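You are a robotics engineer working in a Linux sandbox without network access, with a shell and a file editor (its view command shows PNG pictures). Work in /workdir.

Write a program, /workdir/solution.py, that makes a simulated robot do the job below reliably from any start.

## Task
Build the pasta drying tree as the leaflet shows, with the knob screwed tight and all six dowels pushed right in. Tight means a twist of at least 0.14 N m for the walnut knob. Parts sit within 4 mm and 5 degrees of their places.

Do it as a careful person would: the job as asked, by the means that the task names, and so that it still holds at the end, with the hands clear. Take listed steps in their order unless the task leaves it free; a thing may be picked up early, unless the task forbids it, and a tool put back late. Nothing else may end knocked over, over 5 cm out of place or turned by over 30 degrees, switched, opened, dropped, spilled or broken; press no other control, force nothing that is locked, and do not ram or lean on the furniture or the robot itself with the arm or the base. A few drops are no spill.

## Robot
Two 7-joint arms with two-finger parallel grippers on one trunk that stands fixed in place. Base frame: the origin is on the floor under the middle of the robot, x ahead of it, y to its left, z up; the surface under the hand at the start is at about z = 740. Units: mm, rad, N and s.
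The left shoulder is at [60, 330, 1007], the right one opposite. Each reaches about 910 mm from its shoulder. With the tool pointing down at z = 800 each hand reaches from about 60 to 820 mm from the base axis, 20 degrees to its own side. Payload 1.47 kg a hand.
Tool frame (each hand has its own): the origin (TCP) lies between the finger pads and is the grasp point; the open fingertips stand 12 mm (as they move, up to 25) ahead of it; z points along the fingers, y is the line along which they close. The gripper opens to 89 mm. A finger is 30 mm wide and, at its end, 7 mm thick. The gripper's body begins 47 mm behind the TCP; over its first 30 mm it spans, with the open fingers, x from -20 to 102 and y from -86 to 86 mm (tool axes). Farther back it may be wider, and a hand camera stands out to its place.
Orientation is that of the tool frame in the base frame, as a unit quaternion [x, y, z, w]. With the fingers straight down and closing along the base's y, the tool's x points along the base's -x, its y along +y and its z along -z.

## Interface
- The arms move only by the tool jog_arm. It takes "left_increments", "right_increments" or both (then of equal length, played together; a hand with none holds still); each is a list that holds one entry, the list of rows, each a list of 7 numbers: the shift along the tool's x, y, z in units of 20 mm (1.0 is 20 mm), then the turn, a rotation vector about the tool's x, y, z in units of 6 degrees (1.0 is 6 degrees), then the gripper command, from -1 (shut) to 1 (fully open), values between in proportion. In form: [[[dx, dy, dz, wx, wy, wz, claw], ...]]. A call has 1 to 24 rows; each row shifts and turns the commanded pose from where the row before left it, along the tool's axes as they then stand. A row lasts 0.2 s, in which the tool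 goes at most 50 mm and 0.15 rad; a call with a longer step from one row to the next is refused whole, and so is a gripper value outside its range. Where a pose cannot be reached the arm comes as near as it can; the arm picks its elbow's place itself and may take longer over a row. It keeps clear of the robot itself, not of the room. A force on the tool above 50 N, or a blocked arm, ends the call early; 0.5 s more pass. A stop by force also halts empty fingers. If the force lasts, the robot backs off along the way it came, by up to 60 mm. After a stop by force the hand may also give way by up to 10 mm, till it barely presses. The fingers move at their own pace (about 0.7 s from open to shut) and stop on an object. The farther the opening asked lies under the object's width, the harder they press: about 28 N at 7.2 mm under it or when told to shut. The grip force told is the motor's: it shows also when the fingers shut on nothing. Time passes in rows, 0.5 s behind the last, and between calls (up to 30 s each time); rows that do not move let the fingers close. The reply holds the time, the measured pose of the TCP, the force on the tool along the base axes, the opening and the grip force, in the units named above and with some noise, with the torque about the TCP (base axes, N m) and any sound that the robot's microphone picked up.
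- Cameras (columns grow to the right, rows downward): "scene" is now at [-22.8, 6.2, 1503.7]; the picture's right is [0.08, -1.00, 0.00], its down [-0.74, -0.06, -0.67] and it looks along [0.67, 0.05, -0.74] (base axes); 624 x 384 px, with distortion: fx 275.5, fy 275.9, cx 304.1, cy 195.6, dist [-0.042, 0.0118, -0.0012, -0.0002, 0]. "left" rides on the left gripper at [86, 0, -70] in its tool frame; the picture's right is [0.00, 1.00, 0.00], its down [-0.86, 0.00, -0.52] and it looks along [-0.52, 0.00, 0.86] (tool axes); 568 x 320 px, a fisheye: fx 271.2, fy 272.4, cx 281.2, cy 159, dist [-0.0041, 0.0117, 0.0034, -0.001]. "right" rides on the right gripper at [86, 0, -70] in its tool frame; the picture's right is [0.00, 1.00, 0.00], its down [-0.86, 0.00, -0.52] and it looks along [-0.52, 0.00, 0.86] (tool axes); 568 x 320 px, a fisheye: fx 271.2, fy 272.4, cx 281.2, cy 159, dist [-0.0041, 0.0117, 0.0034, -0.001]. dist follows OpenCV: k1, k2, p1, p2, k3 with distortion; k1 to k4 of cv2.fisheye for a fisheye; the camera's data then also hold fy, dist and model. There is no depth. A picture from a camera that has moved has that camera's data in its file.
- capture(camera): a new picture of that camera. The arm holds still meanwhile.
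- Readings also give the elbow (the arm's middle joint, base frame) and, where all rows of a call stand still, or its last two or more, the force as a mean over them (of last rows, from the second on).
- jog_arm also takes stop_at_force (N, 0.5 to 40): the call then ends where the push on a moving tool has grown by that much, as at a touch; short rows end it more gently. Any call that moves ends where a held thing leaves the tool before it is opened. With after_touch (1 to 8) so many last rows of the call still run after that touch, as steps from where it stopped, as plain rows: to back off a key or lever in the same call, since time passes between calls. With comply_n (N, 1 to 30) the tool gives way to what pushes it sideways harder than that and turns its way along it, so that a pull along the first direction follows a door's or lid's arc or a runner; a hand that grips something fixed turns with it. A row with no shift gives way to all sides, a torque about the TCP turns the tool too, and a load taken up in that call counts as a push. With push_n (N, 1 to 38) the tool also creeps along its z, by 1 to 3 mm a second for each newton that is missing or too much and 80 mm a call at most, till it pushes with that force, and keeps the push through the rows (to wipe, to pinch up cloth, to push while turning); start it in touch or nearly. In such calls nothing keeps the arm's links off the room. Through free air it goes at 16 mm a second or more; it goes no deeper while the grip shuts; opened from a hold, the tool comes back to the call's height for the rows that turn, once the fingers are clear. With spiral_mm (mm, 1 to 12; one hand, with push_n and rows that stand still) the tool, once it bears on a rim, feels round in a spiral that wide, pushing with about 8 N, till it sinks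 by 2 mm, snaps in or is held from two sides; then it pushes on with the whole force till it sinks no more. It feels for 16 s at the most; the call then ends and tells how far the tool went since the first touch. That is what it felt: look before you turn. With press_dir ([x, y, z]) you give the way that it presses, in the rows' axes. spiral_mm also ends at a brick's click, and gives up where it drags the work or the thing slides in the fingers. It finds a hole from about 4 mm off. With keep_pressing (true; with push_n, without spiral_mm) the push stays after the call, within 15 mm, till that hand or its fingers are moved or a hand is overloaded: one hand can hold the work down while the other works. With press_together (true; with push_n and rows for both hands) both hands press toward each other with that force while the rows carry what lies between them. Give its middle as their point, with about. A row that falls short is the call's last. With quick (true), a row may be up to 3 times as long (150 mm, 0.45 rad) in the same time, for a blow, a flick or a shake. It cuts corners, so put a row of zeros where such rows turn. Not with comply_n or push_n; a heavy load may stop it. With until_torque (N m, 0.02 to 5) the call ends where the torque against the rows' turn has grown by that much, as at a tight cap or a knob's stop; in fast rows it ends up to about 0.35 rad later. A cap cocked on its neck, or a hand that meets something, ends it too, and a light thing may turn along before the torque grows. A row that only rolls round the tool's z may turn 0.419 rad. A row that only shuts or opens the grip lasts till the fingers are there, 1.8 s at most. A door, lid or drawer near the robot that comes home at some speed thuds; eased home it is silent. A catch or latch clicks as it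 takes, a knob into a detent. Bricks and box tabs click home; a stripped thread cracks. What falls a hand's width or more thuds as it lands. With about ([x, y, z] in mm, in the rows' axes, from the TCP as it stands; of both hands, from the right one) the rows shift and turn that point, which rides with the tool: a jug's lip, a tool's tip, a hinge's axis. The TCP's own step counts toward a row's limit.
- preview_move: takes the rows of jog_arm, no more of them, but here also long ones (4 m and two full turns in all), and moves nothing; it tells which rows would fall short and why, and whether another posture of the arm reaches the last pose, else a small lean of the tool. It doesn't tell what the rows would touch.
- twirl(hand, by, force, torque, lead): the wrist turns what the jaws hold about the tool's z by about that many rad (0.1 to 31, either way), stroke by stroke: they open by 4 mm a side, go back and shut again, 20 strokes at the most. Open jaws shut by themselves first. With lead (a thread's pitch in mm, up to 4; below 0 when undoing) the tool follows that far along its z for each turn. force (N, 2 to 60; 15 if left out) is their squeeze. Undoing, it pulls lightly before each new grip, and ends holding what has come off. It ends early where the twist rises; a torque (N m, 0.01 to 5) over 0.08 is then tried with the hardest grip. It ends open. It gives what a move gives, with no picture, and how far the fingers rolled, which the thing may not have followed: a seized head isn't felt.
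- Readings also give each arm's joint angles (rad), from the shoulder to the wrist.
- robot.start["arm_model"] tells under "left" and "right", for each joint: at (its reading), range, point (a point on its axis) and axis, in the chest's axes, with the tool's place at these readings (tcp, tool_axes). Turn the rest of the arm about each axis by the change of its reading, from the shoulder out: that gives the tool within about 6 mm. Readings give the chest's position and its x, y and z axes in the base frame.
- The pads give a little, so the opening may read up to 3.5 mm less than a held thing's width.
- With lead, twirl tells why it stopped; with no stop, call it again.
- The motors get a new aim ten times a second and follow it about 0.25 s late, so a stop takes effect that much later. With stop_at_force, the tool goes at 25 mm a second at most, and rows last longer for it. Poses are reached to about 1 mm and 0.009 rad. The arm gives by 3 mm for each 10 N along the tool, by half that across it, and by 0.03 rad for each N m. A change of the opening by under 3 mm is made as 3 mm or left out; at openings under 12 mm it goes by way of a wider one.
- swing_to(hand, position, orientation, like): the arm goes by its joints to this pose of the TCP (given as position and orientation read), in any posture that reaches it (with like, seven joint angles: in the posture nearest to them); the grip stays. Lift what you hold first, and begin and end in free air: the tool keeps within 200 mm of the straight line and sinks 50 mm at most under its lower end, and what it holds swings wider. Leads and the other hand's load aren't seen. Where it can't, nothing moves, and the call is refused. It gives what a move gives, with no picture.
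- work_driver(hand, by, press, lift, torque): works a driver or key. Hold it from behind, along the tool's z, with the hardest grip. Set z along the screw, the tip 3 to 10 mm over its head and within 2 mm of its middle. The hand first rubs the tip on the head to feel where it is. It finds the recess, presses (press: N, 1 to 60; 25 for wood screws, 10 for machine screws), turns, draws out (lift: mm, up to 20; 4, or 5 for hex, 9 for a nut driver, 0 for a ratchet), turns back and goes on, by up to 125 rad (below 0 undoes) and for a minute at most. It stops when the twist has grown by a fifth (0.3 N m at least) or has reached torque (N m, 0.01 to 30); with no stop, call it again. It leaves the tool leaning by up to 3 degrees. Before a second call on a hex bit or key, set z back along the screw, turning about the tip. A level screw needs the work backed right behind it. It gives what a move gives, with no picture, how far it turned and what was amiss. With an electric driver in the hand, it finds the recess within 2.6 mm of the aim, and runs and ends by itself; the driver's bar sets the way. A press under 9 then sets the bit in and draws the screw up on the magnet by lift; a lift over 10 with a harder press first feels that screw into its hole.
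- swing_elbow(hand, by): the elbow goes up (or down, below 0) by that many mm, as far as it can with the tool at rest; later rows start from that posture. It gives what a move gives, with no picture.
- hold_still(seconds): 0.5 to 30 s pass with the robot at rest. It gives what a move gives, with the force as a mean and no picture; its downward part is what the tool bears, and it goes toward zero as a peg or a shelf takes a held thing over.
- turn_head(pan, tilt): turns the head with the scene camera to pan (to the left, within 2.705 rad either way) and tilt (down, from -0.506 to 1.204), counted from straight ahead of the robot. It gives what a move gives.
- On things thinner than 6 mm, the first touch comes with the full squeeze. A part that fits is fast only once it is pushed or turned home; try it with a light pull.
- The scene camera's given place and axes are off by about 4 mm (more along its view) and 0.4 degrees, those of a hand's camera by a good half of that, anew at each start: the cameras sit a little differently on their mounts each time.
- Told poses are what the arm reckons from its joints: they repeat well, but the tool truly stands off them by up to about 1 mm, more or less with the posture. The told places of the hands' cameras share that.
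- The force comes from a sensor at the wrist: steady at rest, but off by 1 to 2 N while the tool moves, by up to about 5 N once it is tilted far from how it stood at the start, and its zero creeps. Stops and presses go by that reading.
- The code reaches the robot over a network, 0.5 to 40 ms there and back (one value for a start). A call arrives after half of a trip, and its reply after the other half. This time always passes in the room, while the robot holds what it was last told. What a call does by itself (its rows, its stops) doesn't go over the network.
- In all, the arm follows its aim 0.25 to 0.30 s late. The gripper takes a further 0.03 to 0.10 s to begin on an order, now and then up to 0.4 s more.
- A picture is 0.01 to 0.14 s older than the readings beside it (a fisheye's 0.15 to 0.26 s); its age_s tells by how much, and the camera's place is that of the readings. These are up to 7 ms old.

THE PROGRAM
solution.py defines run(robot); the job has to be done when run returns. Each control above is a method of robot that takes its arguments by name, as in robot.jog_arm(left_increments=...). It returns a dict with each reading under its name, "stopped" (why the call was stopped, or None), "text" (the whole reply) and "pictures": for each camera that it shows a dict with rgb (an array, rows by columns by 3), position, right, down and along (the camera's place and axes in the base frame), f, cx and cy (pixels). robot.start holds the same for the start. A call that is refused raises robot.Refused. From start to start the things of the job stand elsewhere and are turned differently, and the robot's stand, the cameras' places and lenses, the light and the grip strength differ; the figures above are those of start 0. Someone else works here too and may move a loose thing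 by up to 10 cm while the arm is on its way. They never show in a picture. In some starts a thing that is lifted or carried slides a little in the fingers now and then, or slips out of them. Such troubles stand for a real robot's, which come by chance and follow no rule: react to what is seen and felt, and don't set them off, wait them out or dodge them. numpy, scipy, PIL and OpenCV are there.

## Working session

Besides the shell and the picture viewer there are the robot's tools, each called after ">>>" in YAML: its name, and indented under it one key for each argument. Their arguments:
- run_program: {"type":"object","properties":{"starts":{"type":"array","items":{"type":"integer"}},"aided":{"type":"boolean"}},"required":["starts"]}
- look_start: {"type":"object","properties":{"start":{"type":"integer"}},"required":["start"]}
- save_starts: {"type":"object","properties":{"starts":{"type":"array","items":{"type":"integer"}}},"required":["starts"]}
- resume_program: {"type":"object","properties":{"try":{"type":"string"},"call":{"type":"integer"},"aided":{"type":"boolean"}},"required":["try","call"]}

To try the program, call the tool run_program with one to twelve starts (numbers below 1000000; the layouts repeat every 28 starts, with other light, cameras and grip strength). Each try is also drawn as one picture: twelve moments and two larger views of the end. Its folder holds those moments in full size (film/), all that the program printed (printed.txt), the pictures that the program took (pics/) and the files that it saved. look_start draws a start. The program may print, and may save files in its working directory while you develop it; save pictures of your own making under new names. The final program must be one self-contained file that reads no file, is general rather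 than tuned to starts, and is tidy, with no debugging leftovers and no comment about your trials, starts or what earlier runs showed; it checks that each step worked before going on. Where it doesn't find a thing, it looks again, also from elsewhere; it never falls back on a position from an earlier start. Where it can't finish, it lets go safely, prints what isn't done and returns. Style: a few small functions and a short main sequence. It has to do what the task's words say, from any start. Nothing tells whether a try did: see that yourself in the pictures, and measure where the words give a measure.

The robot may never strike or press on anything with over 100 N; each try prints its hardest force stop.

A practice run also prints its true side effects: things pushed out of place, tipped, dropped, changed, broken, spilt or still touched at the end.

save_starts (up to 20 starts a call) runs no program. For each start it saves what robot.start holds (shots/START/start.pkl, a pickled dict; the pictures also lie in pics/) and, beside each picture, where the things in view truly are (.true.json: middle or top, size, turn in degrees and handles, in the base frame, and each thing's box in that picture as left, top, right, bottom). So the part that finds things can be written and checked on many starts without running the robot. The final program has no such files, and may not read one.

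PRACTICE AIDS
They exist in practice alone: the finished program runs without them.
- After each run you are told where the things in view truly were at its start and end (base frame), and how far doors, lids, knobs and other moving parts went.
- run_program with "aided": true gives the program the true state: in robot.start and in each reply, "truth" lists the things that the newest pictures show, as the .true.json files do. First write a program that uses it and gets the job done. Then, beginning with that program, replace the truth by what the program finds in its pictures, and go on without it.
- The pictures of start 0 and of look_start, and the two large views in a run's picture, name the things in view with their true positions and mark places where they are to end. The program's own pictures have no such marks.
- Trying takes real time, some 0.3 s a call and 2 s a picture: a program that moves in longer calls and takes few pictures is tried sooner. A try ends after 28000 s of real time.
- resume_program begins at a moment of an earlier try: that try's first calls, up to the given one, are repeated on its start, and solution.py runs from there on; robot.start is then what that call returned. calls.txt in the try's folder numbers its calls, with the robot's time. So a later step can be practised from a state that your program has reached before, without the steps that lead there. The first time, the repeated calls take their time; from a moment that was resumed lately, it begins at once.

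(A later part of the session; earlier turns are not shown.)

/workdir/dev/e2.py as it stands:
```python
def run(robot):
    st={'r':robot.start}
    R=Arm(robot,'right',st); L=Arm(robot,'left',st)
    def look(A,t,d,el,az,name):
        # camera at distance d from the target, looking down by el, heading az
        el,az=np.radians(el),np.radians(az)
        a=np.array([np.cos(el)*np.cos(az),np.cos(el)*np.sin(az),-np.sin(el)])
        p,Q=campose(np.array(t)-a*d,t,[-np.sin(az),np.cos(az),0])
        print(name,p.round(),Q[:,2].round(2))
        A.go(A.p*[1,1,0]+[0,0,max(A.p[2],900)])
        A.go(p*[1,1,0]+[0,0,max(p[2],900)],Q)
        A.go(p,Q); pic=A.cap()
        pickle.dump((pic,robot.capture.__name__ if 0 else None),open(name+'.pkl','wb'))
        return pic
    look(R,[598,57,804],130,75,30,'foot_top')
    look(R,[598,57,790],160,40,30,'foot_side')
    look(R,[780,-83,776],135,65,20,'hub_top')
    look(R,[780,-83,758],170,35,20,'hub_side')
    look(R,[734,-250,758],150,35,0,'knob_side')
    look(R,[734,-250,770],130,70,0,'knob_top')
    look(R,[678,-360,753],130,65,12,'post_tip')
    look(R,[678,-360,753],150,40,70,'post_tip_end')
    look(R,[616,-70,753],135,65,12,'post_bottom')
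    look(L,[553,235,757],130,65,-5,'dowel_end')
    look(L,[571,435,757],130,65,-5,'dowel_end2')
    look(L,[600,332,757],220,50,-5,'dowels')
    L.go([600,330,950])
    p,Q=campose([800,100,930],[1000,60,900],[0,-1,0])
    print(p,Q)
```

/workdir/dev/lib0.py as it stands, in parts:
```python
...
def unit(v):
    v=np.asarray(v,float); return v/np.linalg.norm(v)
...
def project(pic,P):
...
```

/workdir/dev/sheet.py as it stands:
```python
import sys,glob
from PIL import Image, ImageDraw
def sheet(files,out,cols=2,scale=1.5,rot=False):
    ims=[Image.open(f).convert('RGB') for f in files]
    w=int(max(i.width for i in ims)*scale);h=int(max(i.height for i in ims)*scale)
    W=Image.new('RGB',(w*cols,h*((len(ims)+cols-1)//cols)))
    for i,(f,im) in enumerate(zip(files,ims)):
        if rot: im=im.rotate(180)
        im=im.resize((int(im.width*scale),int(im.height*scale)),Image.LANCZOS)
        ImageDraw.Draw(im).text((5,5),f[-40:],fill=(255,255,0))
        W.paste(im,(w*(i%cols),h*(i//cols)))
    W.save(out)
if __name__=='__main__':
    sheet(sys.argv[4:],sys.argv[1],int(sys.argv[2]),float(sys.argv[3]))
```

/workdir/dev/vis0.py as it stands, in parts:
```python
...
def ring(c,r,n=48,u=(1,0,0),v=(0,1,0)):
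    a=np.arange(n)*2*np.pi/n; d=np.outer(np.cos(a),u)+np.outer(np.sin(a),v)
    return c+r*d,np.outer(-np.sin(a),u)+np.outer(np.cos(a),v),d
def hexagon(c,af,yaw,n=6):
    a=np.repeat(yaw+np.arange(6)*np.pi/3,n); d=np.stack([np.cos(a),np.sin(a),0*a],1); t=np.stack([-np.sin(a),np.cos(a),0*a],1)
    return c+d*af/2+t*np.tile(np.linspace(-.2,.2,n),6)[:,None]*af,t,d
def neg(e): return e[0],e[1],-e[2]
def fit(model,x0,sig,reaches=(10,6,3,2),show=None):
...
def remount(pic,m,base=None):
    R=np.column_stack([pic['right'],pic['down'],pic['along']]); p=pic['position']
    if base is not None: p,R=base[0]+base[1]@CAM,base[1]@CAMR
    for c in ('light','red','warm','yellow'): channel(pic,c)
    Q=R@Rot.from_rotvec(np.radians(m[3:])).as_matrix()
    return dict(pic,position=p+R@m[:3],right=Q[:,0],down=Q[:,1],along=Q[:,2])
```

```bash
cd /workdir; cat > dev/c2.py <<'E'
exec(open('dev/lib0.py').read()); exec(open('dev/vis0.py').read())
np.set_printoptions(precision=2,suppress=True,linewidth=200)
out={}
for s in (0,4,12,25):
 log=pickle.load(open(f'runs/006_start{s}/log.pkl','rb'))
 for side in ('right','left'):
  idx=[i for i,l in enumerate(log) if l[0]==side and l[3]=='foot']; c=log[0][4]['centre'][:2]; yaw=log[0][4]['yaw']
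  rep=[]
  for hyp in 'AB':
    def pics(x): return [remount(log[i][1],x[:6],None if hyp=='A' else (np.array(log[i][2][side+'_position']),Rot.from_quat(log[i][2][side+'_orientation']).as_matrix())) for i in idx]
    def feats(p,x):
        return [(p,'red',hexagon(np.array([x[6],x[7],804+x[9]]),x[10],np.radians(x[8]))),(p,'light',neg(ring(np.array([x[6],x[7],x[11]+x[9]]),x[12])))]
    def model(x): return sum([feats(p,x) for p in pics(x)],[])
    x0=[0]*6+[*c,yaw,0,26.3,762,84.5]
    x,med,fr=fit(model,x0,[3,3,3,.3,.3,.3,3,3,30,1,2,3,1],(12,8,4,2,2))
    print(s,side,hyp,x-[0,0,0,0,0,0,*c,yaw,0,0,0,0],round(med,2),round(fr,2))
    out[s,side,hyp]=x
    ys=[]
    for p in pics(x):
        def m2(y):
            z=x.copy(); z[6:10]=y; return feats(p,z)
        y,med,fr=fit(m2,x[6:10],[5,5,5,5],(3,2)); ys.append(y-x[6:10])
    print('      rms',np.sqrt((np.array(ys)**2).mean(0)),'max',np.abs(ys).max(0))
pickle.dump(out,open('dev/mounts.pkl','wb'))
E
python3 dev/c2.py;  python3 dev/sheet.py dev/a.png 2 1.6 $(ls runs/006_start12/pics/*.png | tail -9 | head -8)
```

```text
0 right A [ -0.81  -0.1   -1.49  -0.21  -0.12   0.05  -0.18   0.54   0.13   0.46  26.08 761.71  84.37] 0.14 0.99
      rms [0.15 0.1  0.18 0.27] max [0.29 0.21 0.4  0.44]
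0 right B [ -0.44   0.9   -1.46  -0.09  -0.2    0.1   -0.11   0.16   0.05   0.22  26.08 761.71  84.28] 0.17 0.99
      rms [0.16 0.19 0.2  0.26] max [0.34 0.42 0.41 0.53]
0 left A [  1.29   0.34   4.3   -0.36  -0.06  -0.2   -1.25   0.44   0.19  -0.58  26.06 761.6   84.39] 0.13 0.99
      rms [0.08 0.12 0.22 0.21] max [0.13 0.29 0.44 0.41]
0 left B [  1.45   1.01   3.6   -0.36  -0.1   -0.29  -0.25   0.37   0.33   0.53  26.08 761.52  84.49] 0.16 0.99
      rms [0.12 0.19 0.31 0.23] max [0.29 0.44 0.74 0.45]
4 right A [  0.3   -0.15   4.26   0.01   0.11   0.1    0.     0.35   0.38   0.81  26.26 761.58  84.58] 0.15 0.99
      rms [0.1  0.19 0.26 0.18] max [0.28 0.46 0.57 0.39]
4 right B [  0.2    0.4    4.92   0.03   0.12   0.07   0.22   0.28   0.34   0.27  26.17 761.7   84.32] 0.15 0.99
      rms [0.17 0.11 0.26 0.19] max [0.31 0.16 0.51 0.42]
4 left A [ -0.92   0.13   2.01  -0.04  -0.33  -0.49  -1.55  -0.01   0.72  -0.84  26.09 761.7   84.42] 0.17 0.99
      rms [0.15 0.19 0.46 0.19] max [0.42 0.37 1.4  0.38]
4 left B [ -1.     0.8    1.56  -0.04  -0.33  -0.23  -0.32   0.11   0.33  -0.02  26.13 761.64  84.62] 0.13 0.98
      rms [0.12 0.12 0.33 0.21] max [0.25 0.25 0.92 0.34]
12 right A [  0.15   0.82  -2.17  -0.21   0.04  -0.17   0.32   0.39   0.5    0.49  26.18 761.53  84.34] 0.13 0.99
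      rms [0.13 0.1  0.29 0.34] max [0.37 0.2  0.57 0.63]
12 right B [  0.44   1.44  -1.82  -0.21  -0.04   0.12  -0.12   0.25   0.14  -0.15  26.15 761.56  84.22] 0.13 0.99
      rms [0.13 0.12 0.25 0.29] max [0.33 0.22 0.49 0.52]
12 left A [ -1.34  -2.15   4.68  -0.35   0.09   0.     1.38   0.29   0.35  -0.63  25.84 761.58  84.61] 0.17 0.99
      rms [0.14 0.13 0.43 0.29] max [0.18 0.32 1.21 0.57]
12 left B [ -0.74  -1.65   5.22  -0.32  -0.02   0.2    0.04  -0.23   0.06   0.04  25.74 761.74  84.36] 0.16 0.99
      rms [0.16 0.1  0.67 0.23] max [0.4  0.15 2.06 0.47]
25 right A [  0.71   0.89   1.11  -0.03   0.04   0.19  -0.61   0.79   0.16   0.62  26.06 761.76  84.37] 0.13 0.99
      rms [0.12 0.13 0.28 0.2 ] max [0.28 0.23 0.61 0.36]
25 right B [  0.7    1.2    0.28  -0.09   0.02   0.32  -0.77   0.7   -0.14   0.4   26.13 761.48  84.65] 0.16 0.99
      rms [0.11 0.16 0.27 0.32] max [0.2  0.28 0.59 0.82]
25 left A [ -1.09   1.75  -0.69  -0.31   0.26   0.03  -0.33   1.79   0.16  -1.07  25.98 761.75  84.43] 0.12 0.99
      rms [0.14 0.11 0.31 0.25] max [0.39 0.25 0.76 0.57]
25 left B [ -1.05   2.16  -1.08  -0.34   0.26  -0.02   0.62   1.38   0.27   0.01  25.97 761.86  84.41] 0.16 0.99
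      rms [0.2  0.22 0.27 0.29] max [0.41 0.62 0.58 0.7 ]
```

View /workdir/dev/a.png

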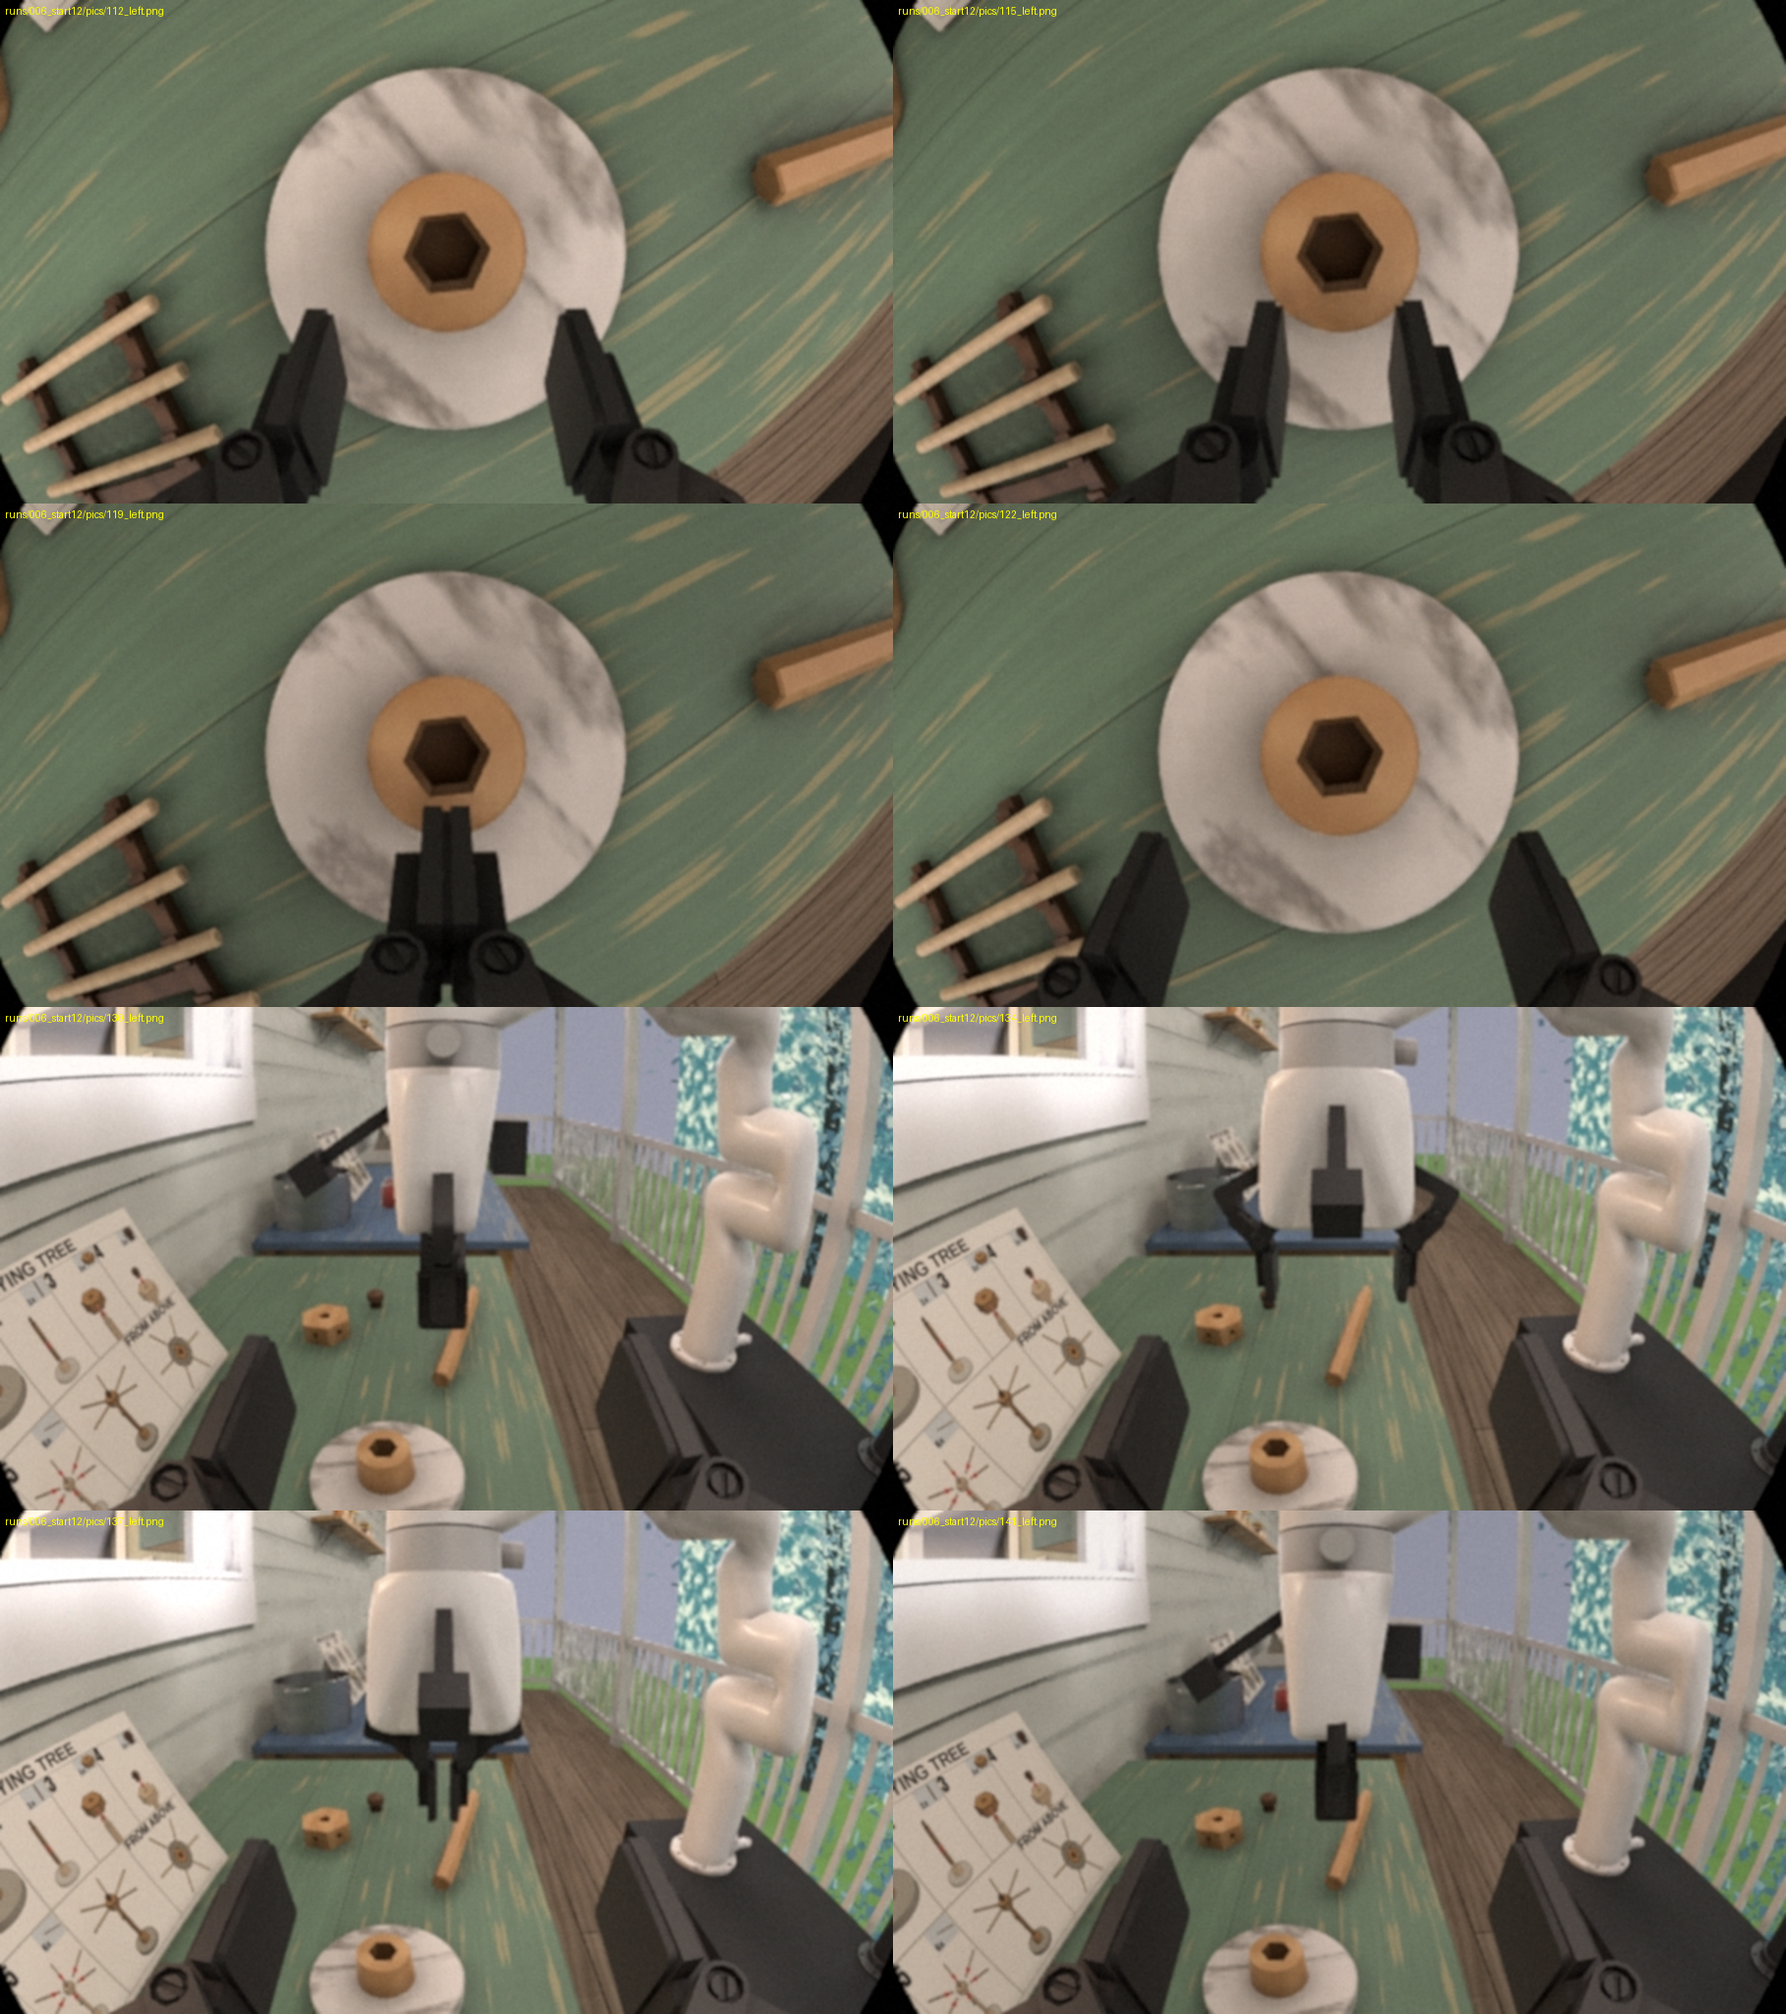

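```bash
cd /workdir; cat > dev/c3.py <<'E'
exec(open('dev/lib0.py').read()); exec(open('dev/vis0.py').read())
np.set_printoptions(precision=2,suppress=True,linewidth=200)
M=pickle.load(open('dev/mounts.pkl','rb'))
s=0;side='right'
log=pickle.load(open(f'runs/006_start{s}/log.pkl','rb'))
ls=[l for l in log if l[0]==side and l[3]=='grip']
ims=[]
for l,tip in ((ls[3],12),(ls[1],23.5),(ls[2],25)):
    p=remount(l[1],M[s,side,'B'][:6],(np.zeros(3),np.eye(3))); w=l[2][side+'_gripper_width']/2
    im=(255*(p['rgb'][...,::-1]/255.)**.55).astype(np.uint8)
    im=cv2.resize(im,None,fx=5,fy=5,interpolation=cv2.INTER_CUBIC)
    for sg in (1,-1):
        for x in (15,-15):
            for y in (w,w+7):
                for z in (tip,tip-20,tip-40):
                    u=project(p,np.array([x,sg*y,z]))*5+2
                    cv2.circle(im,tuple(int(v) for v in u),3,(0,0,255) if x>0 else (255,0,0),-1)
    ims.append(im[170*5:,90*5:480*5])
cv2.imwrite('dev/a.png',np.vstack(ims[:3]))
E
python3 dev/c3.py
```

```text
(no output)
```

View /workdir/dev/a.png

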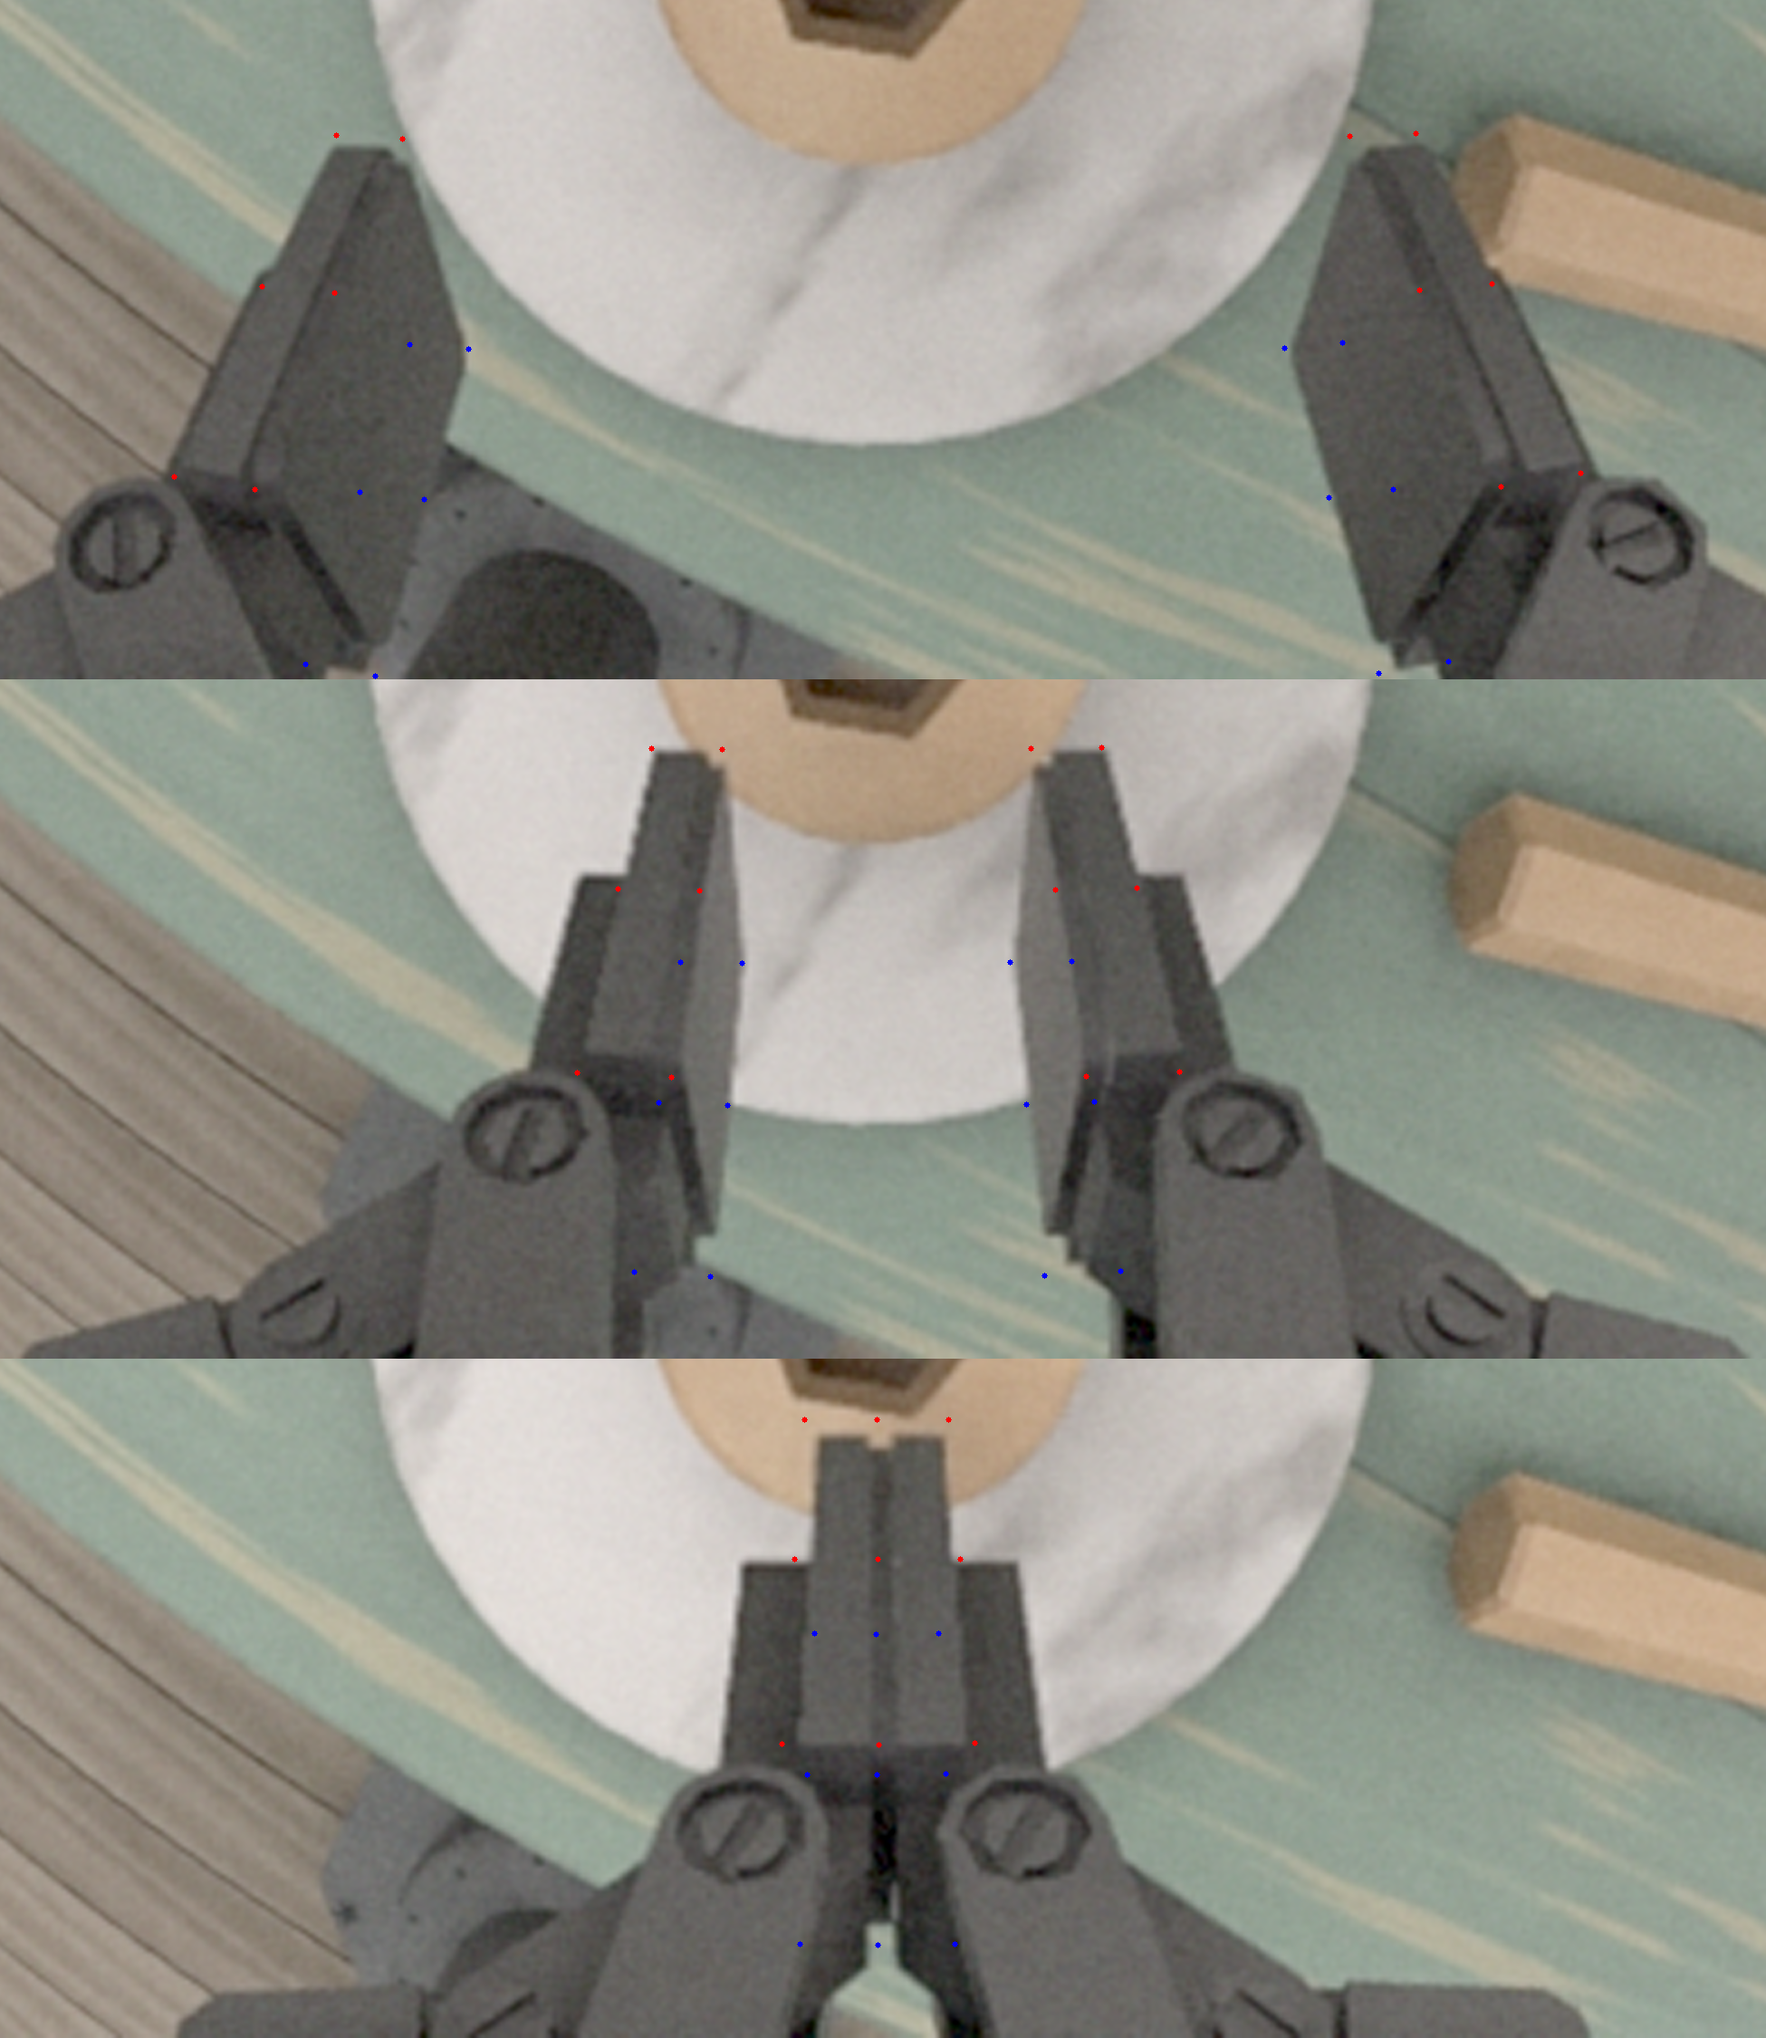

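```bash
cd /workdir; cat > dev/c4.py <<'E'
exec(open('dev/lib0.py').read()); exec(open('dev/vis0.py').read())
np.set_printoptions(precision=2,suppress=True,linewidth=200)
M=pickle.load(open('dev/mounts.pkl','rb'))
data={}
for s in (0,4,12,25):
    log=pickle.load(open(f'runs/006_start{s}/log.pkl','rb'))
    for side in ('right','left'):
        data[s,side]=([l for l in log if l[0]==side and l[3]=='grip'],M[s,side,'B'][:6])
I=(np.zeros(3),np.eye(3))
def line(a,b,w,n):
    a,b=np.array(a,float),np.array(b,float); f=np.linspace(0,1,n)[:,None]
    P=a+f*(b-a); return P,np.tile(unit(b-a),(n,1)),np.tile(np.array(w,float),(n,1))
def fingers(g,w,bias=0):
    out=[]
    for s in (1,-1):
        h=w/2; m=np.array([1,s,1])
        for a,b,o,n in [((15.5,h+2.7,g[0]+bias),(15.5,h+5.2,g[0]+bias),(0,0,1),6),
                        ((15.5,h+g[1]+bias,g[0]-1.5),(15.5,h+g[2]+bias,g[0]-13),(0,1,0),8),
                        ((12,h+g[3]-bias,g[0]-.5),(-12,h+g[4]-bias,g[0]-.5),(0,-1,0),12),
                        ((-15,h+g[5]-bias,g[0]-4),(-15,h+g[6]-bias,g[0]-30),(0,-1,0),12)]:
            out.append(line(a*m,b*m,o*m,n))
    return tuple(np.vstack(v) for v in zip(*out))
G={}
for k,g0 in ((3,10.5),(0,19),(1,23)):
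    def model(g): return [(remount(ls[k][1],m,I),'light',fingers(g,ls[k][2][key[1]+'_gripper_width'])) for key,(ls,m) in data.items()]
    g,med,fr=fit(model,[g0,6,6,0,0,0,0],[3]*7,(5,3,2,2)); print(k,g,med,fr); G[k]=g
pts=np.array([[0,0,0],[0,0,60],[70,0,90],[-60,0,100],[0,0,150],[50,0,20.]])
for ks in ((3,),(3,1)):
  E=[]
  for key,(ls,m) in data.items():
    def model(x): return [(remount(ls[k][1],x[:6],I),'light',fingers(G[k],ls[k][2][key[1]+'_gripper_width'],x[6])) for k in ks]
    x,med,fr=fit(model,[0]*7,[2,2,3,.2,.2,.2,.1],(14,8,4,2,2))
    a=remount(ls[3][1],x[:6],I); b=remount(ls[3][1],m,I)
    def cam(p,P): return (P-p['position'])@np.column_stack([p['right'],p['down'],p['along']])
    e=cam(a,pts)-cam(b,pts); E.append(e)
    print(key,x[:6]-m,x[6].round(2),round(med,2),round(fr,2))
  print(np.sqrt((np.array(E)**2).mean(0)))
E
python3 dev/c4.py
```

```text
3 [10.29  6.98  7.   -1.04 -0.76  0.03  0.01] 0.38402338045881085 0.7944078947368421
0 [19.04  6.95  6.97 -0.54 -0.45  0.03  0.08] 0.3205001487923086 0.8848684210526315
1 [22.94  6.95  6.95 -0.19 -0.2   0.11  0.06] 0.36347556289083716 0.9457236842105263
(0, 'right') [-0.89 -0.12  0.02  0.03  0.23 -0.12] 0.01 0.07 0.92
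(0, 'left') [-0.51  0.47  0.62  0.31  0.11  0.11] -0.02 0.08 0.88
(4, 'right') [ 0.1   0.08 -0.3  -0.05 -0.06  0.01] 0.0 0.07 1.0
(4, 'left') [-0.81  0.09  1.07  0.01  0.25  0.08] -0.04 0.06 1.0
(12, 'right') [-0.19  0.23 -0.2   0.13  0.04 -0.13] 0.01 0.05 1.0
(12, 'left') [-0.21  0.82 -0.67  0.3   0.03 -0.15] -0.04 0.09 1.0
(25, 'right') [ 0.08  0.15  1.01  0.05  0.01 -0.22] -0.04 0.06 0.99
(25, 'left') [ 0.15  0.84  0.09  0.28 -0.16  0.08] -0.03 0.09 0.97
[[0.27 0.18 0.65]
 [0.18 0.18 0.63]
 [0.23 0.17 0.65]
 [0.22 0.34 0.64]
 [0.2  0.37 0.63]
 [0.27 0.2  0.62]]
(0, 'right') [-0.65 -0.07  0.03  0.08  0.15 -0.07] 0.01 0.09 0.97
(0, 'left') [-0.33  0.56  0.63  0.4   0.04  0.14] 0.0 0.13 0.94
(4, 'right') [ 0.19  0.15 -0.26  0.   -0.08  0.03] 0.01 0.11 1.0
(4, 'left') [-0.67  0.28  1.03  0.16  0.2   0.11] -0.02 0.11 1.0
(12, 'right') [-0.14  0.12 -0.16  0.06  0.03 -0.12] 0.02 0.09 1.0
(12, 'left') [-0.12  0.79 -0.64  0.29 -0.   -0.13] -0.05 0.09 1.0
(25, 'right') [ 0.25  0.29  0.96  0.15 -0.05 -0.18] -0.02 0.09 0.99
(25, 'left') [-0.01  0.87  0.13  0.31 -0.09  0.06] -0.03 0.1 0.99
[[0.25 0.18 0.67]
 [0.16 0.23 0.61]
 [0.19 0.2  0.55]
 [0.18 0.44 0.66]
 [0.18 0.48 0.56]
 [0.22 0.2  0.58]]
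```

```bash
cd /workdir; cat > dev/c5.py <<'E'
exec(open('dev/lib0.py').read()); exec(open('dev/vis0.py').read())
np.set_printoptions(precision=2,suppress=True,linewidth=200)
M=pickle.load(open('dev/mounts.pkl','rb'))
def load(n,side='right'): return remount(pickle.load(open(f'runs/004_start0/{n}.pkl','rb'))[0],M[0,side,'A'][:6])
def rect(p,o,u,v,ur,vr,k=10):
    U,V=np.meshgrid(np.arange(*ur,1/k),np.arange(*vr,1/k))
    uv=project(p,np.array(o)+U[...,None]*np.array(u)+V[...,None]*np.array(v)).astype(np.float32)
    im=cv2.remap(p['rgb'][...,::-1].copy(),uv[...,0],uv[...,1],cv2.INTER_CUBIC)
    im=(255*(im/255.)**.75).astype(np.uint8)
    for a in range(ur[0],ur[1],5):
        cv2.line(im,((a-ur[0])*k,0),((a-ur[0])*k,12),(255,255,255)); cv2.putText(im,str(a),((a-ur[0])*k,25),0,.4,(255,255,0))
        for b in range(vr[0],vr[1],5): cv2.circle(im,((a-ur[0])*k,(b-vr[0])*k),1,(255,0,0),-1)
    for b in range(vr[0],vr[1],5): cv2.putText(im,str(b),(0,(b-vr[0])*k+4),0,.4,(255,255,0))
    return im
if __name__=='__main__':
  a=np.radians(102); d=np.array([np.sin(a),np.cos(a)*-1,0]); d=np.array([np.cos(a),np.sin(a),0]); n=np.cross([0,0,1],d)
  A=rect(load('post_tip'),[647,-217,753],d,n,(-170,-90),(-25,25))
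  B=rect(load('post_bottom'),[647,-217,753],d,n,(100,180),(-25,25))
  a=np.radians(51-180-60+360+0)
  ims=[]
  for yaw in (171,231):
    a=np.radians(yaw); f=np.array([np.cos(a),np.sin(a),0]); t=np.cross([0,0,1],f)
    ims.append(rect(load('hub_side'),np.array([780,-83,740])+40*f,t,[0,0,1],(-40,40),(-5,45)))
  C=rect(load('hub_top'),[780,-83,776],[1,0,0],[0,1,0],(-40,40),(-25,25))
  a=np.radians(85); d=np.array([np.cos(a),np.sin(a),0]); n=np.cross([0,0,1],d)
  D=rect(load('dowel_end','left'),[562,335,757],d,n,(-115,-35),(-25,25))
  cv2.imwrite('dev/a.png',np.vstack([np.hstack([A,B]),np.hstack(ims),np.hstack([C,D])]))
E
python3 dev/c5.py
```

```text
(no output)
```

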